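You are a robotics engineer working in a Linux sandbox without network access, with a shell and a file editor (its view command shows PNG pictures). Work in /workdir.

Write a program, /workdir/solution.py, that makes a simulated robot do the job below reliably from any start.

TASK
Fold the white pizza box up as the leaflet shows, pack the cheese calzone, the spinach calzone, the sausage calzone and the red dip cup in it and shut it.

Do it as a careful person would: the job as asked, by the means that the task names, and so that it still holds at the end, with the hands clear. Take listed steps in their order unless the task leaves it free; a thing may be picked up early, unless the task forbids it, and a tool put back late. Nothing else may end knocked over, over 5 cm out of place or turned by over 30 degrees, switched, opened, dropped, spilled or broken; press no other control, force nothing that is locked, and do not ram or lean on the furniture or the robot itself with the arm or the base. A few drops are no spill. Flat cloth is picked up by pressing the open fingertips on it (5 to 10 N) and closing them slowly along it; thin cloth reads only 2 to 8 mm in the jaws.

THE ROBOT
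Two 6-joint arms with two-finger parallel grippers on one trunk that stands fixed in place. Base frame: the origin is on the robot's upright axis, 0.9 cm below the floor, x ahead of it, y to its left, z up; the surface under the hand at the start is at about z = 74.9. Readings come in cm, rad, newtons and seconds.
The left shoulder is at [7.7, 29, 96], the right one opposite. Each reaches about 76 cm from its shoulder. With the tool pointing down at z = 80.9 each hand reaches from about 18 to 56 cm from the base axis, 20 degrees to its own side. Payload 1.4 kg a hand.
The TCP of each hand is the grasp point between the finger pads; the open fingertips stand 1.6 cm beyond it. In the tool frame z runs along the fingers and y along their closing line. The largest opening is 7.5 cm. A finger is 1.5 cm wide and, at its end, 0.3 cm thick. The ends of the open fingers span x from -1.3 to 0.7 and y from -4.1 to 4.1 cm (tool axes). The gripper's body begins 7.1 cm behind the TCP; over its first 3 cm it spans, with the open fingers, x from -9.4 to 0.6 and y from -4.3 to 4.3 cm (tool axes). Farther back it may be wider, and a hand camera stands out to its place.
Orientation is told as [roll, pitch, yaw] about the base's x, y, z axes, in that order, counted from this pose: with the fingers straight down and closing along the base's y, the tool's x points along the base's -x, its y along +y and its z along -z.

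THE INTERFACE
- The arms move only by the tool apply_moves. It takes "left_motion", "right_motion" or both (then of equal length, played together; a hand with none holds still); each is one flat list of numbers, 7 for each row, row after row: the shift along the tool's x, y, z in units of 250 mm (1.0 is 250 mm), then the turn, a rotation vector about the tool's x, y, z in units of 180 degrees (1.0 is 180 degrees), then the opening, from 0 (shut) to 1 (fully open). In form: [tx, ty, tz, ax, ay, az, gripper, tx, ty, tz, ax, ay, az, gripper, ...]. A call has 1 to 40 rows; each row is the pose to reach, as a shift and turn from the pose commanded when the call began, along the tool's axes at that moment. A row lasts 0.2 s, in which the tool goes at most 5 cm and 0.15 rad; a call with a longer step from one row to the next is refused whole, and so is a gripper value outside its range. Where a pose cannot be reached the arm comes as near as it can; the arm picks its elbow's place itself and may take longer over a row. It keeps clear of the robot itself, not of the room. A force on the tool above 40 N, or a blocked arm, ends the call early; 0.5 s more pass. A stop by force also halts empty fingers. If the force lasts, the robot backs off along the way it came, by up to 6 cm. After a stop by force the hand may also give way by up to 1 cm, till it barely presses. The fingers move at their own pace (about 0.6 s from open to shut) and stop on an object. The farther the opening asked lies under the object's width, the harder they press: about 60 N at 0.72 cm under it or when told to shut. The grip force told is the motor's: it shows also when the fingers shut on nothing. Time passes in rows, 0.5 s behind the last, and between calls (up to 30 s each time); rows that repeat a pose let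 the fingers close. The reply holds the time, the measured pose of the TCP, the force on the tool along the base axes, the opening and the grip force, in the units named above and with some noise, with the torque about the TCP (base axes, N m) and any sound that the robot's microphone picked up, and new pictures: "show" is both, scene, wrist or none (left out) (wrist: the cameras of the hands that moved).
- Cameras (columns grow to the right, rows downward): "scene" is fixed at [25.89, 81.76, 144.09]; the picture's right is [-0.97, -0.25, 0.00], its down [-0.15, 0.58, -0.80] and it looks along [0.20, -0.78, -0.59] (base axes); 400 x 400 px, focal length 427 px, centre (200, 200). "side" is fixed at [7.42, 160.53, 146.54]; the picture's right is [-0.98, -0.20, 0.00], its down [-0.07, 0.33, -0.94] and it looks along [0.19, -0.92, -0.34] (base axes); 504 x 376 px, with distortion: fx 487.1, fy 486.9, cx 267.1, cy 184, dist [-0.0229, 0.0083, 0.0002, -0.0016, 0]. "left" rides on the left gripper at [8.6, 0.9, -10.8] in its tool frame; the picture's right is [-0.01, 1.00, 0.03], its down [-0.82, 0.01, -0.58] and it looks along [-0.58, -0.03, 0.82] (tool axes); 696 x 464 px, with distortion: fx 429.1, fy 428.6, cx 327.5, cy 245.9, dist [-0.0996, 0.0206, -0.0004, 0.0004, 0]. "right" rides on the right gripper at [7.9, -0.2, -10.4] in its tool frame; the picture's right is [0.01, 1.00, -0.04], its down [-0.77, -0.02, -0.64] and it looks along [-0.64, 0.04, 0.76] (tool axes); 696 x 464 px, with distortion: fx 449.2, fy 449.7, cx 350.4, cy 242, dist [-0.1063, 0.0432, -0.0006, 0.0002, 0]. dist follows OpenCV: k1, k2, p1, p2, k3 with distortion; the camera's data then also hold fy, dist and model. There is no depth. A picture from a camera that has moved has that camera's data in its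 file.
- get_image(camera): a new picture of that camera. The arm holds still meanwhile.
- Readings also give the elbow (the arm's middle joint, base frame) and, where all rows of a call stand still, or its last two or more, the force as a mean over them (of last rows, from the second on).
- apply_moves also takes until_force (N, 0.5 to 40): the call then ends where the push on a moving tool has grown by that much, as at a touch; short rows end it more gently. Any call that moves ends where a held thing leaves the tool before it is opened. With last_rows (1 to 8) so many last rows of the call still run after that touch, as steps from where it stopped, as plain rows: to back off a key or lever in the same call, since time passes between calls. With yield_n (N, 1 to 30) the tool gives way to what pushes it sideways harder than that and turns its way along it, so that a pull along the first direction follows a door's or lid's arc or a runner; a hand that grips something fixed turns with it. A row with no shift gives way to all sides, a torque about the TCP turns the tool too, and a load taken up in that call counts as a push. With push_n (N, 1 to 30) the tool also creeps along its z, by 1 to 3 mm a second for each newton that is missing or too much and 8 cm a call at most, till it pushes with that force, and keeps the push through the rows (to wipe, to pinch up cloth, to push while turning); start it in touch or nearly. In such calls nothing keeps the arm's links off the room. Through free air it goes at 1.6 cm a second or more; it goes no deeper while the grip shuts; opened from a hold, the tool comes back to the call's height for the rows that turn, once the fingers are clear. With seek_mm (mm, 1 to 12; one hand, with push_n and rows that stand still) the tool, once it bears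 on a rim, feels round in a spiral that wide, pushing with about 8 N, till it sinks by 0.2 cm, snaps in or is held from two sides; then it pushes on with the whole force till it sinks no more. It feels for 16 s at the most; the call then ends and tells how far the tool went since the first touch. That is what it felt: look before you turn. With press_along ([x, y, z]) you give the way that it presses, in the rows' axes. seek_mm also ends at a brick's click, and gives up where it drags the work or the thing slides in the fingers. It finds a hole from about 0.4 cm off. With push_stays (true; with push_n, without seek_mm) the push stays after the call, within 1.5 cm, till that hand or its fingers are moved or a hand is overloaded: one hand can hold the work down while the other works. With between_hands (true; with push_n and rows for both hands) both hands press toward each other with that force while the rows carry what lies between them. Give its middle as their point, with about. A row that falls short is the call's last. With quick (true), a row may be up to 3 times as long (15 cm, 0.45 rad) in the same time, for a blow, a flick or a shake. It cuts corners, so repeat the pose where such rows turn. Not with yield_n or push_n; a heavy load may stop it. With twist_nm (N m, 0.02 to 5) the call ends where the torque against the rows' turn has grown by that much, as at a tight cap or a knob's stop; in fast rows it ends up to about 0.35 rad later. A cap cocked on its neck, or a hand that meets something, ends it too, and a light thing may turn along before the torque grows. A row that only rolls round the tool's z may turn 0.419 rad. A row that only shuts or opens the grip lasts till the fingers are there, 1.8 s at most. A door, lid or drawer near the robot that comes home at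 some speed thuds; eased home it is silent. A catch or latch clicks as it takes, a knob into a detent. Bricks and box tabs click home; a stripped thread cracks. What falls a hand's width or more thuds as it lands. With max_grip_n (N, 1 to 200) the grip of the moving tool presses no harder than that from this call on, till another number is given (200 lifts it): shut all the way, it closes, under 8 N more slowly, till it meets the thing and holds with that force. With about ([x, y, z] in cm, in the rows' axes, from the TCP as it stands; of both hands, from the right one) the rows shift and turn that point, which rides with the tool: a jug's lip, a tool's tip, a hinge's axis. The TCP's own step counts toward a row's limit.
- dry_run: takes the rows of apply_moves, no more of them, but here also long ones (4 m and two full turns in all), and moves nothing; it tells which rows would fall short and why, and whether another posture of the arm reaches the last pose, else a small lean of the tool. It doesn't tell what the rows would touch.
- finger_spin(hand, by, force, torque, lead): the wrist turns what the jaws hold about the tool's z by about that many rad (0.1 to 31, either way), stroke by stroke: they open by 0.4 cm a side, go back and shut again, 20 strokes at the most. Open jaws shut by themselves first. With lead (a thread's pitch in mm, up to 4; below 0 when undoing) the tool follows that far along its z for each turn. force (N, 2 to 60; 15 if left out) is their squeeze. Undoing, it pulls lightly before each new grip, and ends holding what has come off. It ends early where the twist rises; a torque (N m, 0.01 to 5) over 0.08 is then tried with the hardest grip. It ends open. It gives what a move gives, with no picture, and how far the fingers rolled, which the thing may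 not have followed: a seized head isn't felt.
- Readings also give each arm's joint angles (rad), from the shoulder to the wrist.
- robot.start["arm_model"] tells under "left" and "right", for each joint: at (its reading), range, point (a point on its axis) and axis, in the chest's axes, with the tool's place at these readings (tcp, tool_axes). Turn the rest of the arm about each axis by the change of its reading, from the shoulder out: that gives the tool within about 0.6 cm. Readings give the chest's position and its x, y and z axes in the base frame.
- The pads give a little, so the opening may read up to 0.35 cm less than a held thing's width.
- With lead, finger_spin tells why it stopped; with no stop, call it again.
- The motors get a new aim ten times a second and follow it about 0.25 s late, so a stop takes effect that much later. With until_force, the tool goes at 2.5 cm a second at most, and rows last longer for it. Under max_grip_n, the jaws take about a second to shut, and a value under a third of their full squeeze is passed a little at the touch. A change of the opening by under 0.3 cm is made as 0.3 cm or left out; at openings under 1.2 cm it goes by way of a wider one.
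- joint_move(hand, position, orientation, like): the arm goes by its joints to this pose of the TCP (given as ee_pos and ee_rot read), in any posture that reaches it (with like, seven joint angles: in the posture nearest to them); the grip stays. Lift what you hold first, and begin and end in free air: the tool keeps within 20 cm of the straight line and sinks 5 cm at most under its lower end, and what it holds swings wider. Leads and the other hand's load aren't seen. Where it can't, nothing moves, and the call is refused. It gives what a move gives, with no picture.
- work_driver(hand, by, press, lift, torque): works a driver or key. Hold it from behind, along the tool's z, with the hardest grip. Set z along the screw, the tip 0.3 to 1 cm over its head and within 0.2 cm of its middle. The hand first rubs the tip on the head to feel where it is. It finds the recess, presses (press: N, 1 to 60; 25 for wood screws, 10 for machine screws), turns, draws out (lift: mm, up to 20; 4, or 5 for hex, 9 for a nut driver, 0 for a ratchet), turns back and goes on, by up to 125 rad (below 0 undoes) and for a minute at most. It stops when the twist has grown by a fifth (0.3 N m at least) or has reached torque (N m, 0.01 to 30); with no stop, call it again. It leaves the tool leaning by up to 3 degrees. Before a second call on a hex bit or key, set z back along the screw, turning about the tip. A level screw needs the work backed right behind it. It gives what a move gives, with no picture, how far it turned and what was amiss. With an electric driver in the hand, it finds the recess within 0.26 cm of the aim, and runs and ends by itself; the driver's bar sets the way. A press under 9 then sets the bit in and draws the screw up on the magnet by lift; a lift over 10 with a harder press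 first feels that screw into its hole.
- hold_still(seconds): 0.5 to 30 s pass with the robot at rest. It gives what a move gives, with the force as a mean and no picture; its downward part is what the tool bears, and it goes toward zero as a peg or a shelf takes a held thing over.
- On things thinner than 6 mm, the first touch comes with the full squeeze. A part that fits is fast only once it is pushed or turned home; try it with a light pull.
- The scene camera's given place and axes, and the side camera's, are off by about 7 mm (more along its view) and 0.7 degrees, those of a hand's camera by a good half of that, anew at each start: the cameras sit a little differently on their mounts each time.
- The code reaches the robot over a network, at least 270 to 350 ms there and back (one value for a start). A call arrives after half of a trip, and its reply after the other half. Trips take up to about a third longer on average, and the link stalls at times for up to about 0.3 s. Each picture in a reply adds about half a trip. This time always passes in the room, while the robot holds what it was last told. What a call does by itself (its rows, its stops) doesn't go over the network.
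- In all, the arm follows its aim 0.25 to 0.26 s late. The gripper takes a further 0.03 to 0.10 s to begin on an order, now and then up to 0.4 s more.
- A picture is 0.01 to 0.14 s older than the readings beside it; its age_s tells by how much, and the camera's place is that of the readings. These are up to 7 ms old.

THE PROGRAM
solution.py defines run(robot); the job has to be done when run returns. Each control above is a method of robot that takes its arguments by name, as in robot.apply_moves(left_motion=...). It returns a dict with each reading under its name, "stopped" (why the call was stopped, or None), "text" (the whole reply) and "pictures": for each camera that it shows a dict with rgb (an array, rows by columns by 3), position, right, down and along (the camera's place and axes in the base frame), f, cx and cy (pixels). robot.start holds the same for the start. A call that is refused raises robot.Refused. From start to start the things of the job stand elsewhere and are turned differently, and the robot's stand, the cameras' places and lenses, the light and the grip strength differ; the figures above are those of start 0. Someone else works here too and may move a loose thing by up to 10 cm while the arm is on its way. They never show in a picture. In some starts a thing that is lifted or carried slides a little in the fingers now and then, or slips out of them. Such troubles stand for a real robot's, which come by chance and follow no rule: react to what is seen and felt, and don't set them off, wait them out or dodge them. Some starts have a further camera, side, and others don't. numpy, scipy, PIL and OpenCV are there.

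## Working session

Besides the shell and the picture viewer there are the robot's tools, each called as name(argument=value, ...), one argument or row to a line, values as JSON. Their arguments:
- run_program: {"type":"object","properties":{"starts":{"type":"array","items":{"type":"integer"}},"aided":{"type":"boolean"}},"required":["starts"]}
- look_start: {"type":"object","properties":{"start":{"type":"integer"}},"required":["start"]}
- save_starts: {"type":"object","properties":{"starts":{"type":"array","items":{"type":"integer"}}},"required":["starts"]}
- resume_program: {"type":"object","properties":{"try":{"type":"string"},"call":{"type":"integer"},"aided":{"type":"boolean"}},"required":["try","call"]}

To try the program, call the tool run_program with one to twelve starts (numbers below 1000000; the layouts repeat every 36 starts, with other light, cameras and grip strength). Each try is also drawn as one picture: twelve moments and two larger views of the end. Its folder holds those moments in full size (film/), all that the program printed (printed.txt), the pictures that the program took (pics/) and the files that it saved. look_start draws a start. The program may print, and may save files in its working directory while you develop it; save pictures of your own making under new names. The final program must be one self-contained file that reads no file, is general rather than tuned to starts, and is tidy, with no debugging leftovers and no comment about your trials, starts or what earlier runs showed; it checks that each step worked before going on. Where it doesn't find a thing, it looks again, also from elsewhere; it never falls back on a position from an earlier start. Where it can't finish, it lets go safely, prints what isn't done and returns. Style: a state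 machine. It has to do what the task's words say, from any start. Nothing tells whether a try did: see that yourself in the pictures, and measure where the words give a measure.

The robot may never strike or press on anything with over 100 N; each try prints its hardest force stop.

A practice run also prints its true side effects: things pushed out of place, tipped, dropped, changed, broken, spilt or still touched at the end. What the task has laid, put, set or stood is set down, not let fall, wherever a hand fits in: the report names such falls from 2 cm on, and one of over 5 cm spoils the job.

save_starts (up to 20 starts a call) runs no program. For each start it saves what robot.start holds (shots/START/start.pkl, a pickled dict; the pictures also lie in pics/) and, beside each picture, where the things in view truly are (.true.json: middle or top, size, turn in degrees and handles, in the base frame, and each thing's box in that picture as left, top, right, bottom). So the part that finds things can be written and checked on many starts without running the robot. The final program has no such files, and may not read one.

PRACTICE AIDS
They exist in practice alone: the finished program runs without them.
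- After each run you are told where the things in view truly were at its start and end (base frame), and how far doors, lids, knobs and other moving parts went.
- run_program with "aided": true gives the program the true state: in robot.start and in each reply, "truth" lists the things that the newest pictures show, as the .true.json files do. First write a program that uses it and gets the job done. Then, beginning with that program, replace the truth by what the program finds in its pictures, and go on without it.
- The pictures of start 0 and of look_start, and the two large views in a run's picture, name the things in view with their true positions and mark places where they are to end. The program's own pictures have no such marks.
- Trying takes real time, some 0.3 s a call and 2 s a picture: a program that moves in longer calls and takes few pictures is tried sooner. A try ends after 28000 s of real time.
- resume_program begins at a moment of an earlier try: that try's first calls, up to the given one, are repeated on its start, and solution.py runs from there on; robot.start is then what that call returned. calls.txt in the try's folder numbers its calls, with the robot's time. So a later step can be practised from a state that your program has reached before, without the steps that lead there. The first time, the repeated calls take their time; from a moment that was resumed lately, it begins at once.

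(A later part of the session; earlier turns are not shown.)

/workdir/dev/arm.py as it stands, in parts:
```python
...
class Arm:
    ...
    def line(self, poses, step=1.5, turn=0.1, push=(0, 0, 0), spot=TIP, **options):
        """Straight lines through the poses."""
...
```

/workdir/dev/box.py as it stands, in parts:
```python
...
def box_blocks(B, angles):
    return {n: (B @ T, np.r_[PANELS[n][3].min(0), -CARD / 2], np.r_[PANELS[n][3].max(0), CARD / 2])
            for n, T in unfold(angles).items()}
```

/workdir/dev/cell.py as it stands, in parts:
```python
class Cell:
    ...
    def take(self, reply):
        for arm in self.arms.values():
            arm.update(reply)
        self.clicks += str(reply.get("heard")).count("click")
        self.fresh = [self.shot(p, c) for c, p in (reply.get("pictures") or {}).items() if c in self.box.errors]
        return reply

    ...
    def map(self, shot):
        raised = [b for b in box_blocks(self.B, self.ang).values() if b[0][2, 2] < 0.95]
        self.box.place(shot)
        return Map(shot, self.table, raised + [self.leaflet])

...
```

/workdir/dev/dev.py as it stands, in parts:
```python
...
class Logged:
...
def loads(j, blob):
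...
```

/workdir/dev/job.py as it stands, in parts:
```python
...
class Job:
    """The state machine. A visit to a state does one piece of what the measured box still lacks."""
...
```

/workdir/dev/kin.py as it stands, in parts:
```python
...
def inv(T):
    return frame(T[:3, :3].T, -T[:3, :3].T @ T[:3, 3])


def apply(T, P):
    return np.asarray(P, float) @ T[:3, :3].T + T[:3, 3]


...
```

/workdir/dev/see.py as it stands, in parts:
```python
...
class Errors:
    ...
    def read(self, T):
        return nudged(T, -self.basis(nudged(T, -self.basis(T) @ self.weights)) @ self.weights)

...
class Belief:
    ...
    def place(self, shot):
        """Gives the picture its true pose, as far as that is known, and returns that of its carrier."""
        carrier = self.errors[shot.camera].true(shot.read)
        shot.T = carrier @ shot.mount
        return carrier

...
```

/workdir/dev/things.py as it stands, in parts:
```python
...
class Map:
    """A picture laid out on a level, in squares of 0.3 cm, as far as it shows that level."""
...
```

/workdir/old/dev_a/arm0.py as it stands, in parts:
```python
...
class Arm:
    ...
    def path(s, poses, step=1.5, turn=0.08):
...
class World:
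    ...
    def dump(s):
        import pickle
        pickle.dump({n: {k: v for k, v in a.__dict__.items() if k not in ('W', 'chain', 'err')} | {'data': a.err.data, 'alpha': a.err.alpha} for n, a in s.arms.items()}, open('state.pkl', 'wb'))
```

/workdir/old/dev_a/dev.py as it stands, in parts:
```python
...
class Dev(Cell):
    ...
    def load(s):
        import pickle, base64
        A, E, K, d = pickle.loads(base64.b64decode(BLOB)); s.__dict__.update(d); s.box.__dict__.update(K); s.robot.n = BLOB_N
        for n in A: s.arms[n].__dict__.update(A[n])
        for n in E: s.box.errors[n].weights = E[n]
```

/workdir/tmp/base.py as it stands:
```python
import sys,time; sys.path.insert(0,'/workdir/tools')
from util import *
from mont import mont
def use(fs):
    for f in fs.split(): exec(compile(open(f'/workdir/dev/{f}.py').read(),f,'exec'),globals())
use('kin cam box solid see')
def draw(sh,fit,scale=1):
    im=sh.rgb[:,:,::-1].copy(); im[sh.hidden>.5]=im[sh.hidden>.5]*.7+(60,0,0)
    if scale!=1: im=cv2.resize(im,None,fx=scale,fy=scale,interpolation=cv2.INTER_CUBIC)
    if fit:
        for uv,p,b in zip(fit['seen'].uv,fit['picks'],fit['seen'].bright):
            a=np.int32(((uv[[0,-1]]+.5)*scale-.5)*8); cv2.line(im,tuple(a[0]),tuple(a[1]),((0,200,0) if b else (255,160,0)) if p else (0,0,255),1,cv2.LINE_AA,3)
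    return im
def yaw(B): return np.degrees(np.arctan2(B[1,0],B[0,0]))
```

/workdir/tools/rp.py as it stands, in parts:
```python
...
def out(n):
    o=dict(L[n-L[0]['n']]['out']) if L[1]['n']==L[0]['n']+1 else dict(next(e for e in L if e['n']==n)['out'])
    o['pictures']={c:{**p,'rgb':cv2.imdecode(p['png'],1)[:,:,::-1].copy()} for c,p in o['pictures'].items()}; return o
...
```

View /workdir/runs/092_start366/film.png

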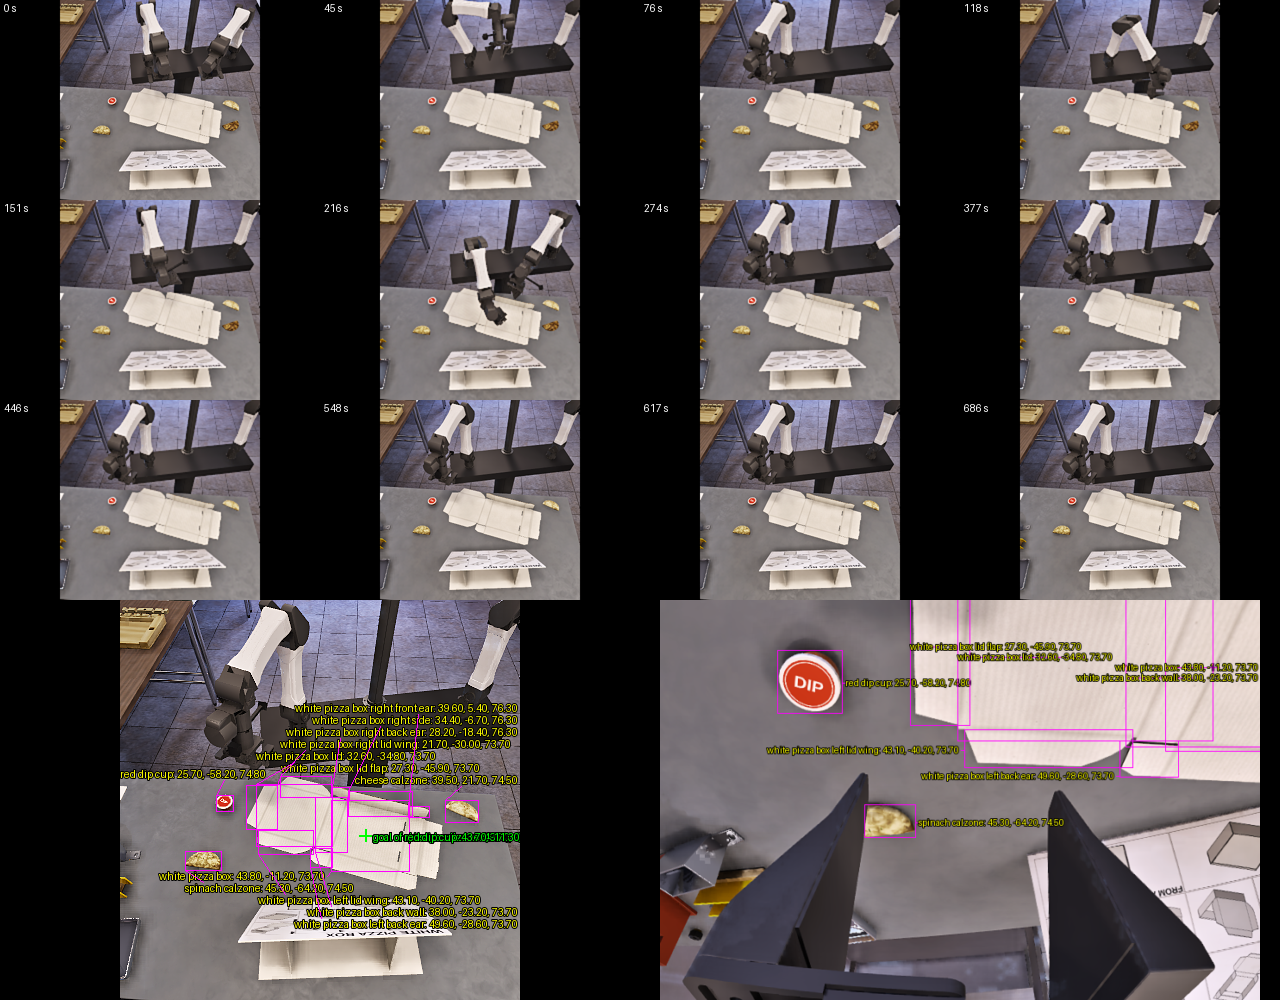

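```bash
cd /workdir && cat dev/things.py dev/cell.py; cat tools/rp.py
```

```text
def _arc(a, b, y, z, end):
    t = np.linspace(0, end, 17)
    return np.c_[a * np.cos(t), y + b * np.sin(t), z + 0 * t]


# For each kind: points that span its coloured part, and the mix of log colours that is 1 on it and 0 on the table.
LOOKS = {"calzone": (np.r_[_arc(5.4, 5.3, -2.6, 0.3, np.pi), _arc(3.6, 2.6, -1.8, 1.8, np.pi)], (1.5, 3.5, -5.0)),
         "cup": (_arc(2.35, 2.35, 0, 2.6, 2 * np.pi), (2.2, -2.2, 0.0))}
BODY = {"calzone": np.array([(x, y, 1.05, 1.05) for y, end, n in ((-1.6, 4.2, 5), (0.1, 3.2, 4), (1.5, 1.0, 2))
                             for x in np.linspace(-end, end, n)]),
        "cup": np.r_[np.c_[_arc(1.45, 1.45, 0, 1.3, 2 * np.pi)[1::2], [1.35] * 8],
                     np.c_[_arc(2.3, 2.3, 0, 2.2, 2 * np.pi)[1:], [0.55] * 16]]}
WANTED = {"calzone": 3, "cup": 1}


class Map:
    """A picture laid out on a level, in squares of 0.3 cm, as far as it shows that level."""

    STEP, LOW = 0.3, np.array([6.0, -66.0])
    GRID = np.stack(np.meshgrid(np.arange(6, 96, STEP), np.arange(-66, 78, STEP)), -1)

    def __init__(self, shot, z, blocks):
        shot = copy.copy(shot)
        shot.hidden = shot.hidden.copy()
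        for block in blocks:
            shot.hide_block(*block)
        self.eye = shot.T[:3, 3] - (0, 0, z)
        uv = shot.project(np.dstack([self.GRID, np.full(self.GRID.shape[:2], z)]))
        steep = np.linalg.norm(self.GRID - self.eye[:2], axis=-1) < 2.0 * self.eye[2]
        self.shown = (shot.inside(uv) & (sample(shot.hidden, uv) < 0.01) & steep).astype(np.float32)
        self.colour = np.log(sample(cv2.GaussianBlur(shot.rgb, (0, 0), 0.8), uv) + np.float32(15))

    def at(self, image, P):
        return sample(image, ((P - self.LOW) / self.STEP).reshape(-1, *P.shape[-2:])).reshape(P.shape[:-1])

    def silhouette(self, points):
        """Points round the outline that a solid shows on the level, and their outward normals."""
        flat = self.eye[:2] + (points - self.eye)[:, :2] * (self.eye[2] / (self.eye[2] - points[:, 2:]))
        hull = cv2.convexHull(flat.astype(np.float32))[:, 0] @ (1, 1j)
        hull = np.r_[hull, hull[0]]
        run = np.r_[0, np.cumsum(np.abs(np.diff(hull)))]
        rim = np.interp(np.linspace(0, run[-1], 40, endpoint=False), run, hull)
        normal = np.exp(1j * np.angle((np.roll(rim, 1) - np.roll(rim, -1)) * 1j))
        return np.c_[rim.real, rim.imag], np.c_[normal.real, normal.imag]

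    def tint(self, kind):
        v = self.colour @ np.float32(LOOKS[kind][1])
        plain = np.median(v[self.shown > 0]) if self.shown.any() else 0
        v = np.where(self.shown > 0, v - plain, 0)
        around = cv2.medianBlur(np.clip(v[::3, ::3] * 60 + 128, 0, 255).astype(np.uint8), 29) / np.float32(60) - 128 / 60
        v = v - cv2.resize(around, v.shape[::-1])
        full = np.maximum(0.7 * cv2.dilate(cv2.blur(v, (3, 3)), np.ones((7, 7))), 0.8)
        return np.clip(1.3 * v / full - 0.3, 0, 1) * self.shown

    def fit(self, kind, tint, place):
        """The piece of food of this kind that best explains the tinted patch near a place."""
        yaw = 0.0
        for reach, step, turn in ((3.6, 0.6, 15), (0.75, 0.25, 4), (0.3, 0.1, 1.5)):
            moves = np.array(list(itertools.product(np.arange(-reach, reach + 0.01, step), repeat=2)))[:, None]
            trials = []
            for a in yaw + turn * DEG * np.array([0] if kind == "cup" else range(24) if reach > 1 else range(-3, 4)):
                rim, normal = self.silhouette(apply(frame(rz(a), (*place, 0)), LOOKS[kind][0]))
                shown = self.at(self.shown, rim + moves + 0.4 * normal) * self.at(self.shown, rim + moves - 0.4 * normal)
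                step_up = sum(w * self.at(tint, rim + moves + d * normal)
                              for d, w in ((-0.7, 0.4), (-0.15, 0.6), (0.45, -0.5), (0.8, -0.5)))
                score = (step_up * shown).sum(1) / (0.8 * shown.sum(1) + 8)
                k = score.argmax()
                trials.append((score[k], shown[k].mean(), a, place + moves[k, 0]))
            score, shown, yaw, place = max(trials, key=lambda t: t[0])
        far = np.linalg.norm(np.r_[place, 0] - self.eye)
        return Food(kind, place, yaw, 0.008 * far ** 2 / self.eye[2] + 1.5 * (1 - shown), score * (shown > 0.55))

    def food(self):
        found = []
        for kind in LOOKS:
            tint = self.tint(kind)
            full = cv2.GaussianBlur(tint, (0, 0), 1.4 / self.STEP)
            for _ in range(8):
                k = np.unravel_index(full.argmax(), full.shape)
                if full[k] < 0.45:
                    break
                found.append(self.fit(kind, tint, self.GRID[k]))
                cv2.circle(full, (int(k[1]), int(k[0])), int(4.5 / self.STEP), 0, -1)
        found = sorted((f for f in found if f.score > 0.6), key=lambda f: -f.score)
        return [f for k, f in enumerate(found) if all(f.off(g) > 3.5 for g in found[:k])]

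    def lacks(self, food):
        """Whether the picture shows that this piece of food is no longer there."""
        rim, normal = self.silhouette(apply(food.pose(0), LOOKS[food.kind][0]))
        return self.at(self.shown, rim).mean() > 0.9 and self.at(self.tint(food.kind), rim - 1.2 * normal).mean() < 0.35

    def misses(self, food):
        """Whether most of the place of this piece of food is in view, and it does not lie just there."""
        rim = self.silhouette(apply(food.pose(0), LOOKS[food.kind][0]))[0]
        return self.at(self.shown, rim).mean() > 0.65 and not any(f.kind == food.kind and f.off(food) < 1.2 for f in self.food())


class Food:
    def __init__(self, kind, place, yaw, doubt, score):
        self.kind, self.place, self.yaw, self.doubt, self.score = kind, place, yaw, doubt, score
        # What it costs a plan that this piece has to be taken out of the way.
        self.toll = 0.12
        # How often a close look missed it though it had not moved.
        self.alarms = 0

    def off(self, other):
        return np.linalg.norm(self.place - other.place)

    def pose(self, z):
        return frame(rz(self.yaw), (*self.place, z))

    def within(self, T):
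        return apply(inv(T), np.r_[self.place, 0])[:2]

    def spheres(self, z):
        return moved(self.pose(z), BODY[self.kind])

    def put(self, T):
        self.place, self.yaw, self.doubt = T[:2, 3], yaw_of(T), 1.0


def find_edges(maps, middle):
    """Frames (x inward) on the table's near edge, on its left edge and on the middle of the leaflet's foot."""
    rise, edge, count = 0, 0, 1
    for m in maps:
        shown = cv2.erode(m.shown, np.ones((7, 7)))
        smooth = cv2.GaussianBlur(m.colour, (0, 0), 1.2)
        g = cv2.Sobel(smooth, cv2.CV_32F, 1, 0) + 1j * cv2.Sobel(smooth, cv2.CV_32F, 0, 1)
        light = g.mean(-1)
        doubled = light ** 2 + 8 * ((g - light[..., None]) ** 2).sum(-1)
        rise = rise + shown * light / (np.abs(light) + 0.5)
        edge = edge + shown * doubled / (np.abs(doubled) + 0.06)
        count = count + shown
    turns, depth, along = np.arange(-36, 36.1, 0.75) * DEG, np.arange(-42, 62, 0.3), np.arange(-66, 66, 0.6)

    def scan(field, order, a):
        """The field's part across lines of this direction, by depth beyond the middle and place along them."""
        P = (middle @ (1, 1j) + np.exp(1j * a) * (depth[:, None] + 1j * along))
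        image = np.pad((field / count * np.exp(-1j * order * a)).real[1:-1, 1:-1], 1).astype(np.float32)
        return maps[0].at(image, np.stack([P.real, P.imag], -1))

    def best(scores, angles):
        a, d, s = np.unravel_index(np.argmax(scores), np.shape(scores))
        return frame(rz(angles[a]), (*middle, 0)) @ shift(depth[d], along[s] * (np.shape(scores)[2] > 1), 0)

    nears = np.array([scan(edge, 2, a).sum(1) * (depth < -6) for a in turns])
    lefts = np.array([scan(edge, 2, a + np.pi / 2).sum(1) * (depth > 18) for a in turns])
    k = (nears.max(1) + lefts.max(1)).argmax()
    # A near edge that does not show clearly lies under the robot's trunk.
    square, hidden = turns[k], 22 * (np.abs(depth + middle[0] - 14) < 0.3)
    near = best(np.maximum(nears[k], hidden)[None, :, None], [square])
    left = best(lefts[k][None, :, None], [square + np.pi / 2])
    turns, behind = square + turns[np.abs(turns) < 0.28], np.outer((depth > 12) & (depth < 42), np.abs(along) < 27)
    foot = best([cv2.blur(scan(rise, 1, a), (70, 1)) * behind for a in turns], turns)
    return near, left @ frame(rz(np.pi)), foot
class Cell:
    """The robot and what it knows of the things before it."""

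    def __init__(self, robot):
        self.robot = robot
        self.arms = {name: Arm(self, name) for name in SIDE}
        self.box = Belief({"scene": Errors(), **{name: arm.err for name, arm in self.arms.items()}})
        self.food, self.edges, self.clicks = [], [], 0
        self.tried = collections.defaultdict(list)
        # Until the leaflet has been seen, the hands keep out of all the room where it may stand.
        self.leaflet = (np.eye(4), (50, -50, 0), (100, 50, 101))
        self.take(robot.start)
        self.mounts = {shot.camera: shot.mount for shot in self.fresh}

    @property
    def B(self):
        return self.box.B

    @property
    def ang(self):
        return self.box.angles

    @property
    def table(self):
        return self.B[2, 3] - CARD / 2

    def call(self, control, **arguments):
        return self.take(getattr(self.robot, control)(**arguments))

    def take(self, reply):
        for arm in self.arms.values():
            arm.update(reply)
        self.clicks += str(reply.get("heard")).count("click")
        self.fresh = [self.shot(p, c) for c, p in (reply.get("pictures") or {}).items() if c in self.box.errors]
        return reply

    def shot(self, picture, camera):
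        shot = Shot(picture, camera, self.arms[camera].read if camera in SIDE else None)
        self.box.place(shot)
        for name, arm in self.arms.items():
            shot.hide(np.vstack([arm.spheres(), moved(arm.pose(), arm.burden)]), 0.4 if name == camera else 1.0)
        shot.hide_block(*TRUNK[0])
        return shot

    def snap(self, camera):
        self.call("get_image", camera=camera)
        return self.fresh[0]

    def study(self, shots=None):
        """Learns from the pictures that agree with the box as it is known; tells whether none disagreed."""
        return min(self.box.study(shot)[1] for shot in shots or self.fresh) >= 0

    def weigh(self, shots, T=None, guess=None):
        """The evidence of these pictures, and the sum of their verdicts, for the box lying about at T or for a guess."""
        trial = copy.deepcopy(self.box)
        trial.assume(guess or {})
        if T is not None:
            trial.B = T
            trial.loosen(2, 3)
        return np.sum([trial.study(copy.copy(shot)) for shot in shots], 0)

    def find_box(self, shots, span, turn):
        """Searches one picture after the other for the box, till most of them agree on a place."""
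        lids = [{}] + [SHUT, {"back": 10, "lid": 0}] * int(self.ang["back"] > 12)
        trials = [(*self.weigh(shots, self.B, lid), self.B, lid, shots) for lid in lids]
        for k, shot in enumerate(shots):
            if k and max(trials, key=lambda t: t[0])[1] > 0.6 * len(shots):
                break
            self.box.place(shot)
            order = shots[k:] + shots[:k]
            trials += [(*self.weigh(order, T, lid), T, lid, order)
                       for lid in lids for T in search_box(shot, self.B, {**self.ang, **lid}, span, turn)]
        evidence, _, T, lid, order = max(trials, key=lambda t: t[0])
        if evidence < 50:
            raise Fault("the box is not in sight")
        self.box.assume(lid)
        self.shift_box(T)
        self.study(order)

    def shift_box(self, T):
        """Takes note that the box, with what lies in it, has come to about this pose."""
        for food in filter(self.in_box, self.food):
            food.put(T @ inv(self.B) @ food.pose(0))
        self.box.B = T
        self.box.loosen(2, 3.5)

    def in_box(self, food):
        return np.abs(food.within(self.B)).max() < 10

    def on_lid(self, food):
        return (np.abs(food.within(self.B) - (0, 24)) < (10, 14)).all()

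    def on_blank(self, food):
        return self.in_box(food) or self.on_lid(food)

    def confirm_box(self):
        """Makes sure by the fresh pictures that the box still lies where the work was planned."""
        before, shots = self.B, self.fresh
        if not self.study():
            shots = [self.snap("scene")] + [s for s in shots if s.camera in SIDE]
            others = [T for T in search_box(shots[0], before, self.ang, 12.5, 30) if apart(T, before)[0] > 2]
            if any(self.weigh(shots, T)[0] > self.weigh(shots, before)[0] for T in others):
                raise Fault("the box has moved")
            self.box.loosen(1.5, 3)
            self.study(shots)
        if apart(before, self.B)[0] > 3.5:
            raise Fault("the box has moved")

    def inspect(self, shots, names):
        """Measures these creases anew, and any other whose panel does not show where it should."""
        box, before = self.box, dict(self.ang)
        box.assume()
        for name in NAMES[1:]:
            if name in names or sum(fit["support"][name] for fit in map(box.fit, shots) if fit) < -4:
                options = guesses("front" if box.latched and name in LATCHED else name)
                # A latched front has no angles to adjust, so it cannot gain from stray edges as the others do.
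                box.assume(max([{}] + options, key=lambda guess: self.weigh(shots, guess=guess)[0] + 3 * (not guess)
                               + 70 * (guess is LATCHED)))
        if max((box.study(shot)[1] for shot in shots), default=0) < 1:
            box.assume(before)
            raise Fault("the box does not look as it should")

    def map(self, shot):
        raised = [b for b in box_blocks(self.B, self.ang).values() if b[0][2, 2] < 0.95]
        self.box.place(shot)
        return Map(shot, self.table, raised + [self.leaflet])

    def watch(self, shots=None):
        """Keeps track of the food by these pictures."""
        covered = self.ang["back"] > 30
        for view in map(self.map, shots or self.fresh):
            self.food = [f for f in self.food if covered and self.in_box(f) or not view.lacks(f)]
            for new in view.food():
                old = min((f for f in self.food if f.kind == new.kind), key=new.off, default=None)
                if not old or old.off(new) > 2.5 + max(old.doubt, new.doubt):
                    self.food += [new] * bool(self.inland(np.r_[new.place, 0]) > -4)
                    continue
                old.score += new.score
                if new.doubt < old.doubt or old.off(new) > 1 + 2.5 * new.doubt:
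                    old.place, old.yaw, old.doubt = new.place, new.yaw, new.doubt
        self.food.sort(key=lambda f: -f.score)
        self.food = [f for kind, n in WANTED.items() for f in [g for g in self.food if g.kind == kind][:n]]

    def food_missing(self):
        return len(self.food) < sum(WANTED.values())

    def inland(self, P):
        """How far points lie inside the table's edges."""
        return np.min([apply(inv(T), P)[..., 0] for T in self.edges], 0)

    def fixed(self):
        return TRUNK + [self.leaflet]

    def things(self):
        food = [(f.pose(self.table), (-4, -2.5, 0), (4, 2.5, 2.5)) for f in self.food]
        return food + list(box_blocks(self.B, self.ang).values())

    def without(self, food):
        """The cell as it would be without this piece of food."""
        cell = copy.copy(self)
        cell.food = [f for f in self.food if f is not food]
        return cell

    def gauge(self, arm, width):
        """A function that tells how far the arm, at given joint angles, stays from everything."""
        blocks = Blocks(self.fixed() + self.things())
        other = arm.other.spheres()[SPARSE]

        def gap(q):
            S = arm_spheres(arm.chain, q, width)
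            laden = np.concatenate([S, moved(arm.chain.fk(q), arm.burden)], -2)
            return np.min([blocks.gap(laden), lowest(laden) - self.table,
                           gap_between(S[..., SPARSE, :], other) - 2, own_gap(arm.chain, S)], 0)

        return gap

    def park(self, *arms):
        for arm in arms:
            s = SIDE[arm.name]
            T = pose_of([27, 44 * s, 97], [0, -0.15, 0.5 * s])
            if apart(arm.pose(), T)[0] > 3:
                arm.go(T, 7.5)
"""replay helpers: J=at(RUN,n) gives the job with the state saved at or before n; shots(n) pictures of call n"""
import pickle,glob,sys,types
for m in 'head kin cam box solid see things arm cell plan folds lid pack job dev'.split(): exec(open(f'/workdir/dev/{m}.py').read())
def out(n):
    o=dict(L[n-L[0]['n']]['out']) if L[1]['n']==L[0]['n']+1 else dict(next(e for e in L if e['n']==n)['out'])
    o['pictures']={c:{**p,'rgb':cv2.imdecode(p['png'],1)[:,:,::-1].copy()} for c,p in o['pictures'].items()}; return o
def at(run,n):
    global L,R,J
    L=pickle.load(open(sorted(glob.glob(f'/workdir/runs/{run}*'))[0]+'/log.pkl','rb'))
    R=Logged(types.SimpleNamespace(start=out(L[0]['n']),Refused=KeyError)); J=Job(R)
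    loads(J,[e for e in L if 'state' in e and e['n']<=n][-1]['state'])
    for e in L:
        if e['n']<=n: R._add('x',{}, {**e['out'],'pictures':{}})
    return J
def shots(n): J.cell.take(out(n)); return J.cell.fresh
def draw(shot,fit):
    im=shot.rgb[:,:,::-1].copy()
    for uv,p in zip(fit['seen'].uv,fit['picks']):
        for q in uv[::2]: cv2.circle(im,tuple(int(round(v)) for v in q),1,(0,200,0) if p else (0,0,255),-1)
    return im
```

```bash
cd /workdir && cat dev/dev.py && cat dev/x8.py && python3 -c "
import pickle
t=pickle.load(open('tools/tables.pkl','rb')); print(type(t), len(t)); 
import itertools
for k,v in itertools.islice(t.items(),3): print(k,v)
"; ls runs | awk -F_ '{print $1}' | uniq -c | tail -30; du -sh runs; df -h /workdir
```

```text
# ---- development only ----
import pickle as _pk, time as _time, sys as _sys, base64 as _b64, zlib as _zl
TRUE = {'right side': 'side+', 'left side': 'side-', 'front wall': 'front', 'wall top': 'rim', 'inner wall': 'inner', 'back wall': 'back', 'lid': 'lid', 'lid flap': 'flap',
        'right lid wing': 'wing+', 'left lid wing': 'wing-', 'right front ear': 'front ear+', 'left front ear': 'front ear-', 'right back ear': 'back ear+', 'left back ear': 'back ear-'}
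MOCK = False; ECHO = False; STOP = globals().get('STOP'); BLOB = globals().get('BLOB'); MAXFAULT = globals().get('MAXFAULT', 6)
def short(n): return n.replace('front ear', 'fe').replace('back ear', 'be').replace('side', 's').replace('wing', 'w')
def fmt(k): return ','.join(f'{v:g}' for v in k)


class Logged:
    def __init__(s, robot):
        s._r = robot; s.start = robot.start; s.Refused = robot.Refused; s.log = []; s.n = 0; s.lines = []; s.tru = dict.fromkeys(PANELS, 0.0); s.food = {}; s.b = None; s.peak = {}
        s._add('start', {}, robot.start)
    def _add(s, name, kw, o):
        d = {k: v for k, v in o.items() if k not in ('pictures',)}; d['pictures'] = {}
        for c, p in (o.get('pictures') or {}).items():
            if not MOCK: p = dict(p); p['png'] = cv2.imencode('.png', p.pop('rgb')[:, :, ::-1])[1]; d['pictures'][c] = p
        f = _sys._getframe(2); names = []
        while f and f.f_code.co_name != 'visit': names.append(f.f_code.co_name); f = f.f_back
        s.log.append(dict(n=s.n, call=name, kw=kw, out=d, tag='<'.join(n for n in names if n not in ('call', 'send', 'advance', 'perform', 'g', 'wrapped'))[:60]))
        T = {t['name']: t for t in o.get('truth', [])}
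        for k, v in TRUE.items():
            if 'white pizza box ' + k in T: s.tru[v] = T['white pizza box ' + k]['now']; s.peak[v] = max(s.peak.get(v, 0), s.tru[v])
        s.food.update({n: t for n, t in T.items() if 'calzone' in n or 'dip cup' in n}); s.b = T.get('white pizza box', s.b)
        if o.get('heard'): s.say('  heard', o['heard'])
    def say(s, *a):
        s.lines.append(f'[{s.n}] ' + ' '.join(map(str, a)))
        if ECHO: print(s.lines[-1], flush=True)
    def __getattr__(s, name):
        f = getattr(s._r, name)
        def g(**kw):
            o = f(**kw); s.n += 1; s._add(name, kw, o); return o
        return g


def patch(cls, name):
    def deco(g):
        f = getattr(cls, name)
        def wrapped(*a, **k): return g(f, *a, **k)
        setattr(cls, name, wrapped)
    return deco


def who(c): return f'{c.arm.name[0]}({fmt(c.key)})' if c else ''


@patch(Step, 'perform')
def g(f, s, plan):
    R.peak = {}; R.notes = []; n0 = R.n
    try: f(s, plan)
    finally:
        c = s.cell; names = family('front') + ['side+', 'side-', 'front ear+', 'front ear-'] if isinstance(s, Roll) else family('back') + ['back ear+', 'back ear-'] if s.name == 'lid' else family(s.name)[:2] + [PANELS[s.name][0]] * ('ear' in s.name or s.name == 'inner')
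        R.say(f'{n0}', type(s).__name__, short(s.name), who(plan.work), who(plan.help), f'v{plan.score:.2f}', *R.notes, f'^{R.peak.get(s.name, 0):.0f}', *[f'{short(n)}={R.tru[n]:.0f}({c.ang[n]:.0f})' for n in names],
              f'| {c.B[0, 3]:.1f} {c.B[1, 3]:.1f} {yaw_of(c.B) / DEG % 360:.0f}', *([f"e{R.b['centre'][0] - c.B[0, 3]:.1f},{R.b['centre'][1] - c.B[1, 3]:.1f},{wrap(R.b['yaw'] * DEG - yaw_of(c.B)) / DEG:.0f}"] if R.b and not MOCK else []))


@patch(Fold, 'swing')
def g(f, s, *a, **k):
    n = R.n; r = f(s, *a, **k); R.notes.append(f'sw{r:.0f}/{R.n - n}'); return r


@patch(Sweep, 'meet_edge')
def g(f, s, *a):
    C = s.C; r = f(s, *a); R.notes.append(f'm{(inv(C) @ s.C)[0, 3]:.1f}'); return r


@patch(ShutLid, 'follow')
def g(f, s, arm, key, start, end, *a):
    if end in (150, 163) and not MOCK: R.get_image(camera='scene')
    return f(s, arm, key, start, end, *a)


@patch(Carry, 'pick')
def g(f, s, arm, grasp):
    r = f(s, arm, grasp); R.notes.append(f'w{arm.width} d{(r - grasp)[:3, 3].round(1)}'); return r


@patch(Carry, 'perform')
def g(f, s):
    R.notes = []; n0 = R.n; p = s.food.place
    try: f(s)
    finally:
        T = s.targets[s.choice.key[-1]][1]; t = min(R.food.values(), key=lambda t: np.linalg.norm(s.food.place - t['centre'][:2]), default=None)
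        R.say(n0, 'Carry', s.food.kind, p.round(), who(s.choice), f'v{s.score:.2f} to {T[:2, 3].round(1)}{yaw_of(T) / DEG:.0f}', *R.notes, 'seen', apply(inv(s.cell.B), np.r_[s.food.place, 0])[:2].round(1), f'{s.food.doubt:.1f}',
              *(['true', apply(inv(level(*R.b['centre'][:2], R.b['yaw'], R.b['centre'][2])), t['centre']).round(1), t['tilt']] if t and not MOCK else []))


@patch(Map, 'misses')
def g(f, s, food):
    r = f(s, food); rim = s.silhouette(apply(food.pose(0), LOOKS[food.kind][0]))[0]; n = min((x for x in s.food() if x.kind == food.kind), key=food.off, default=None)
    R.say('  hover', food.kind, 'MISS' * bool(r), f'shown {s.at(s.shown, rim).mean():.2f}', n and f'off {n.off(food):.2f} score {n.score:.2f}'); return r


@patch(Rake, 'perform')
def g(f, s):
    n0 = R.n; p = s.food.place; nm = min(R.food, key=lambda n: np.linalg.norm(p - R.food[n]['centre'][:2]), default=None); t0 = R.food.get(nm)
    try: f(s)
    finally:
        t = R.food.get(nm)
        R.say(n0, 'Rake', nm and nm[:3], p.round(), who(s.choice), f'v{s.choice.score:.2f}', *(['true', np.round(t0['centre'][:2]), t0['yaw'], np.round(t['centre'][:2]), t['yaw']] if t and not MOCK else []))


@patch(Belief, 'study')
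def g(f, s, shot):
    r = f(s, shot)
    if r[1] < 0 and s is J.cell.box: R.say('  disagrees', shot.camera, round(r[0]))
    return r


CASES = []; CHEAT = globals().get('CHEAT')
@patch(Cell, 'inspect')
def g(f, c, shots, names):
    if not MOCK:
        S = [{**{k: v for k, v in s.__dict__.items() if k not in ('rgb', 'grey', 'light', 'warmth')}, 'png': cv2.imencode('.png', s.rgb[:, :, ::-1])[1], 'hidden': cv2.imencode('.png', s.hidden.astype(np.uint8))[1]} for s in shots]
        CASES.append(dict(n=R.n, step=type(J.step).__name__, names=list(names), shots=S, tru=dict(R.tru), b=R.b, box=copy.deepcopy({k: v for k, v in c.box.__dict__.items() if k != 'errors'}),
                          weights={n: e.weights.copy() for n, e in c.box.errors.items()}, food=[dict(x.__dict__) for x in c.food], edges=c.edges, tfood=copy.deepcopy(R.food), leaflet=c.leaflet))
    try: f(c, shots, names)
    finally:
        bad = [n for n, a in c.ang.items() if abs(a - R.tru[n]) > (18 if n in ('rim', 'inner') else 8)] if R.b and not MOCK else []
        if bad: R.say('  MISREAD', *[f'{short(n)}={R.tru[n]:.0f}({c.ang[n]:.0f})' for n in bad])
        if bad and CHEAT: c.box.assume(LATCHED if R.tru['rim'] > 65 and R.tru['front'] > 80 else {n: R.tru[n] for n in family('front')} if c.box.latched else {}); c.box.assume({n: R.tru[n] for n in bad if not (c.box.latched and n in LATCHED)})


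def dumps(j):
    c = j.cell; d = {k: v for k, v in c.__dict__.items() if k not in ('robot', 'arms', 'box', 'fresh', 'food', 'tried')}
    K = {k: v for k, v in c.box.__dict__.items() if k != 'errors'}; K['P'] = np.linalg.cholesky(K['P'] + 1e-9 * np.eye(len(K['P']))).astype(np.float32)
    return _zl.compress(_pk.dumps(({n: {k: v for k, v in a.__dict__.items() if k not in ('cell', 'chain', 'err')} for n, a in c.arms.items()}, {n: e.weights for n, e in c.box.errors.items()}, K, d,
                                   [f.__dict__ for f in c.food], {k: v for k, v in c.tried.items() if isinstance(k, tuple)}, j.state.name, j.stage.name, R.n)))


def loads(j, blob):
    c = j.cell; A, E, K, d, F, tried, state, stage, R.n = _pk.loads(_zl.decompress(blob)); c.__dict__.update(d); L = K['P'].astype(float); K['P'] = L @ L.T; c.box.__dict__.update(K)
    for n in A: c.arms[n].__dict__.update(A[n])
    for n in E: c.box.errors[n].weights = E[n]
    c.food = [Food.__new__(Food) for _ in F]
    for f, v in zip(c.food, F): f.toll = 0.12; f.alarms = 0; f.__dict__.update(v)
    c.tried.update(tried); j.state, j.stage, j.first = State[state], State[stage], []


@patch(Job, 'visit')
def g(f, j, state):
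    if not MOCK: R.log[-1]['state'] = dumps(j)
    if state.name == STOP or j.visits[State.RECOVER] >= MAXFAULT: return State.DONE
    t = _time.process_time(); nxt = f(j, state); c = j.cell
    if nxt is State.RECOVER: R.say('FAULT', state.name, j.trouble[:110])
    elif state in (State.SURVEY, State.RECOVER, State.FIND_FOOD, State.CHECK, State.READY):
        R.say(state.name, f'{c.B[:3, 3].round(1)} {yaw_of(c.B) / DEG % 360:.0f}', R.b and (R.b['centre'], R.b['yaw']), f'inland {c.edges and c.inland(c.B[:3, 3]).round(1)}', *[f'{x.kind[:2]}{x.place.round()}' for x in c.food],
              *([a.offset[:3, 3].round(1) for a in c.arms.values()] if state is State.SURVEY else [f'{short(n)}={R.tru[n]:.0f}({a:.0f})' for n, a in c.ang.items() if abs(a - R.tru[n]) > 8 or state is State.CHECK and n in ('lid', 'back')] * (not MOCK)))
    if _time.process_time() - t > 25: R.say('  slow', round(_time.process_time() - t))
    return nxt


def run(robot):
    import traceback
    global R, J
    R = Logged(robot); t = _time.process_time(); J = None
    try:
        J = Job(R)
        if BLOB and robot.start['clock'] > 0: loads(J, _b64.b64decode(BLOB[min(BLOB, key=lambda t: abs(t - robot.start['clock']))]))
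        globals().get('main', Job.run)(J)
    except Exception:
        R.say('ERROR', *[l + '\n' for l in traceback.format_exc().split('\n') if l.strip(' ~^')][-9:])
    R.say('END', J and J.stage.name, 'faults', J and J.visits[State.RECOVER], 'cpu', round(_time.process_time() - t))
    if not MOCK: _pk.dump(R.log, open('log.pkl', 'wb')); _pk.dump((robot.start['arm_model'], CASES), open('cases.pkl', 'wb')); open('notes.txt', 'w').write('\n'.join(R.lines) + '\n'); print(R.lines[-1])
MAXFAULT = 9
Job.VISITS.update({State.SHUT: 8, State.PACK: 20, State.FIND_FOOD: 7})
<class 'dict'> 36
0 (array([[ 0.99026807,  0.1391731 ,  0.        , 20.77517476],
       [-0.1391731 ,  0.99026807,  0.        ,  4.80511582],
       [ 0.        ,  0.        ,  1.        ,  0.        ],
       [ 0.        ,  0.        ,  0.        ,  1.        ]]), array([[-0.1391731 ,  0.99026807,  0.        , 45.00196264],
       [-0.99026807, -0.1391731 ,  0.        , 47.85233116],
       [ 0.        ,  0.        ,  1.        ,  0.        ],
       [ 0.        ,  0.        ,  0.        ,  1.        ]]), array([[  0.98555606,   0.1693495 ,   0.        ,  60.33192336],
       [ -0.1693495 ,   0.98555606,   0.        , -11.17492141],
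       [  0.        ,   0.        ,   1.        ,   0.        ],
       [  0.        ,   0.        ,   0.        ,   1.        ]]))
1 (array([[ 0.99580493,  0.09150162,  0.        , 24.43230841],
       [-0.09150162,  0.99580493,  0.        , 13.0174057 ],
       [ 0.        ,  0.        ,  1.        ,  0.        ],
       [ 0.        ,  0.        ,  0.        ,  1.        ]]), array([[-0.09150162,  0.99580493,  0.        , 48.09890204],
       [-0.99580493, -0.09150162,  0.        , 50.91083977],
       [ 0.        ,  0.        ,  1.        ,  0.        ],
       [ 0.        ,  0.        ,  0.        ,  1.        ]]), array([[ 0.99306846,  0.1175374 ,  0.        , 68.04703302],
       [-0.1175374 ,  0.99306846,  0.        , -1.28191522],
       [ 0.        ,  0.        ,  1.        ,  0.        ],
       [ 0.        ,  0.        ,  0.        ,  1.        ]]))
2 (array([[ 9.99657325e-01, -2.61769483e-02,  0.00000000e+00,
         3.50624084e+01],
       [ 2.61769483e-02,  9.99657325e-01,  0.00000000e+00,
         3.93319230e+00],
       [ 0.00000000e+00,  0.00000000e+00,  1.00000000e+00,
         0.00000000e+00],
       [ 0.00000000e+00,  0.00000000e+00,  0.00000000e+00,
         1.00000000e+00]]), array([[ 2.61769483e-02,  9.99657325e-01,  0.00000000e+00,
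         4.85872615e+01],
       [-9.99657325e-01,  2.61769483e-02,  0.00000000e+00,
         4.90026759e+01],
       [ 0.00000000e+00,  0.00000000e+00,  1.00000000e+00,
         0.00000000e+00],
       [ 0.00000000e+00,  0.00000000e+00,  0.00000000e+00,
         1.00000000e+00]]), array([[ 9.99229036e-01, -3.92598158e-02,  0.00000000e+00,
         7.59014587e+01],
       [ 3.92598158e-02,  9.99229036e-01,  0.00000000e+00,
         1.13498268e+01],
       [ 0.00000000e+00,  0.00000000e+00,  1.00000000e+00,
         0.00000000e+00],
       [ 0.00000000e+00,  0.00000000e+00,  0.00000000e+00,
         1.00000000e+00]]))
      1 063
     12 064
      5 065
      2 066
      4 067
      3 068
      1 069
      4 070
      1 071
      3 072
      1 073
      1 074
      8 075
     12 076
      4 077
      4 078
      5 079
      4 080
      8 081
      6 082
      6 083
      1 084
     12 085
      1 086
      1 087
     12 088
     12 089
     12 090
      1 091
     12 092
18G	runs
Filesystem      Size  Used Avail Use% Mounted on
/dev/vda        252G   21G   62G  25% /
```

```bash
cd /workdir && cat > tools/eg.py <<'E'
"""collect survey data (first ~20 calls) of every run with a log into tmp/surveys/RUN.pkl and list edges"""
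import pickle,glob,sys,os,zlib,numpy as np
os.makedirs('/workdir/tmp/surveys',exist_ok=True)
for d in sorted(glob.glob('/workdir/runs/0[6-9]*')+glob.glob('/workdir/runs/1*')):
    o=f'/workdir/tmp/surveys/{os.path.basename(d)}.pkl'
    if os.path.exists(o) or not os.path.exists(d+'/log.pkl') or not os.path.exists(d+'/notes.txt'): continue
    t=[l for l in open(d+'/notes.txt') if ' SURVEY [' in l]
    if not t: continue
    n=int(t[0][1:t[0].index(']')])
    L=pickle.load(open(d+'/log.pkl','rb'))
    pickle.dump([e for e in L if e['n']<=n],open(o,'wb'))
E
time python3 tools/eg.py; ls tmp/surveys | wc -l
python3 - <<'E'
import pickle,glob,zlib,numpy as np,collections
by=collections.defaultdict(list)
for f in sorted(glob.glob('/workdir/tmp/surveys/*.pkl')):
    L=pickle.load(open(f,'rb'))
    if 'state' not in L[-1]: continue
    s=pickle.loads(zlib.decompress(L[-1]['state'])); d=s[3]
    n=int(f.split('start')[1][:-4]); near,left=d['edges']; foot=d['leaflet'][0]
    inl=lambda T,p:(np.linalg.inv(T)@np.r_[p,0,1])[0]
    by[n%36].append(f"{f.split('/')[-1][:3]}:{np.degrees(np.arctan2(near[1,0],near[0,0])):.0f}/{inl(near,(40,0)):.0f}/{inl(left,(40,0)):.0f}/({foot[0,3]:.0f},{foot[1,3]:.0f})")
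for k in sorted(by): print(k,*by[k])
E
```

```text
127
0 085:2/26/45/(60,-9) 090:1/26/45/(61,-9)
1 075:-5/17/51/(68,-1) 081:-5/17/51/(68,-1) 082:-5/17/51/(68,-1) 085:-5/17/51/(68,-1) 088:-5/17/51/(68,-1) 092:-5/16/52/(68,-0)
2 075:2/5/49/(76,11) 088:2/5/49/(76,11) 089:2/5/49/(76,11)
3 076:-10/15/49/(70,4) 083:-10/15/49/(70,4) 085:-10/15/49/(70,4) 090:-10/15/48/(70,4)
4 076:7/7/59/(77,15) 089:7/7/59/(77,16)
5 075:4/20/58/(64,3) 076:4/20/58/(64,3) 081:4/20/58/(64,3) 082:4/20/58/(64,3) 085:4/20/58/(64,3) 088:4/20/58/(64,3) 089:4/20/58/(64,3)
6 085:-12/12/33/(65,-27) 088:-12/12/33/(65,-27) 092:-13/12/48/(64,-26)
7 075:14/14/55/(73,-2) 076:14/14/55/(73,-2) 081:14/14/55/(73,-2) 089:14/14/55/(73,-2)
8 083:-4/17/42/(59,-16) 085:-7/27/42/(59,-16) 088:-7/27/42/(59,-16) 092:-7/20/41/(59,-16)
9 075:0/19/58/(67,17) 081:0/19/58/(67,17) 082:0/19/58/(67,17) 085:0/19/57/(67,17) 088:0/19/58/(67,17) 089:1/19/58/(67,21)
10 076:-13/25/58/(61,4) 083:-13/25/58/(61,4) 088:-13/25/58/(61,4) 089:-14/25/59/(61,4)
11 068:5/17/65/(67,20) 075:6/17/64/(67,20) 076:6/17/64/(67,20) 089:5/17/66/(67,19)
12 081:-13/15/49/(65,-3) 082:-13/15/49/(65,-3) 089:-13/15/49/(64,-2)
13 076:14/15/46/(69,3) 085:14/15/46/(69,3) 088:14/15/46/(69,3) 090:14/15/46/(69,4)
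14 089:2/24/56/(59,16)
15 075:9/16/62/(68,23) 076:9/16/62/(68,23) 081:9/16/62/(68,23) 082:9/16/62/(68,23) 090:10/15/61/(68,23)
16 088:14/15/68/(62,30) 092:13/16/68/(62,30)
17 090:6/17/54/(67,9)
18 068:2/18/58/(67,6) 072:2/18/58/(67,6) 075:2/18/58/(67,6) 090:2/18/59/(68,6)
19 085:6/4/62/(80,10) 089:6/4/54/(80,10)
20 076:14/10/68/(76,19) 090:14/10/68/(75,21)
21 088:-6/11/53/(72,-3) 092:-6/11/53/(70,-10)
22 072:4/15/62/(67,8) 076:4/15/62/(67,8) 081:4/15/62/(67,8) 082:4/15/62/(67,8) 090:3/15/63/(67,8)
23 090:-1/12/52/(68,5)
24 090:2/15/51/(68,-11)
25 068:4/10/55/(74,17) 090:5/10/55/(74,18)
26 072:7/13/52/(71,0) 076:7/13/52/(71,0) 081:7/13/52/(71,0) 090:7/13/52/(72,-7)
27 088:0/10/55/(78,-7) 092:1/10/56/(78,-6)
28 083:10/15/56/(62,18) 089:11/16/57/(61,20)
29 076:2/10/48/(79,-6) 092:2/10/48/(79,-6)
30 083:10/5/61/(79,12) 092:10/5/62/(79,12)
31 085:8/20/50/(62,11) 088:8/20/50/(62,11) 092:8/20/50/(62,11)
32 085:-12/13/42/(66,-26) 092:-12/12/42/(66,-25)
33 083:-33/21/57/(55,-19) 089:-34/20/57/(55,-19)
34 092:-7/17/50/(64,-7)
35 085:-2/4/64/(79,-3) 092:-2/4/58/(79,-3)
real	0m20.389s
user	0m9.035s
sys	0m2.732s
```

```bash
cd /workdir && cat > tools/sv.py <<'E'
"""replay the edge finding of a saved survey: maps_of(name)"""
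exec(open('/workdir/tools/rp.py').read())
def survey_of(f):
    global L,R,J
    L=pickle.load(open(f,'rb'))
    R=Logged(types.SimpleNamespace(start=out(0),Refused=KeyError)); J=Job(R); first=J.first
    st=L[-1]['state']; loads(J,st); c=J.cell
    S=[]
    for e in L:
        if e['n']==0 or 'look_round' in e['tag']:
            c.take(out(e['n'])); S+=c.fresh
    blank=[(T,low-0.8,high+0.8) for T,low,high in box_blocks(c.B,c.ang).values()]
    for s in S: c.box.place(s)
    return c,S,[Map(s,c.table,blank) for s in S]
def mosaic(maps):
    w=sum(m.shown for m in maps)+1e-6
    return np.clip(np.exp(sum(m.colour*m.shown[...,None] for m in maps)/w[...,None])-15,0,255).astype(np.uint8)
def lines(im,edges,col):
    for T in edges:
        P=apply(T,np.array([[0,-150,0],[0,150,0.]]))[:,:2]; q=((P-Map.LOW)/Map.STEP).astype(int)
        cv2.line(im,tuple(map(int,q[0])),tuple(map(int,q[1])),col,1)
E
cat > tmp/a.py <<'E'
exec(open('/workdir/tools/sv.py').read())
ims=[]
for n in ['092_start366','088_start'+[os.path.basename(x)[9:-4] for x in glob.glob('/workdir/tmp/surveys/088*') if int(os.path.basename(x)[9:-4])%36==6][0],'092_start395','092_start368']:
    c,S,M=survey_of(f'/workdir/tmp/surveys/{n}.pkl')
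    im=mosaic(M).copy(); lines(im,c.edges,(255,0,0)); ims.append(im); print(n,len(S),[s.camera for s in S])
cv2.imwrite('/workdir/tmp/a.png',np.hstack(ims)[::-1,:,::-1])
E
sed -i '1i import os' tmp/a.py; OMP_NUM_THREADS=1 python3 tmp/a.py
```

```text
092_start366 12 ['scene', 'right', 'left', 'left', 'left', 'left', 'left', 'right', 'right', 'right', 'right', 'scene']
088_start6 12 ['scene', 'right', 'left', 'left', 'left', 'left', 'left', 'right', 'right', 'right', 'right', 'scene']
092_start395 12 ['scene', 'right', 'left', 'left', 'left', 'left', 'left', 'right', 'right', 'right', 'right', 'scene']
092_start368 12 ['scene', 'right', 'left', 'left', 'left', 'left', 'left', 'right', 'right', 'right', 'right', 'scene']
```

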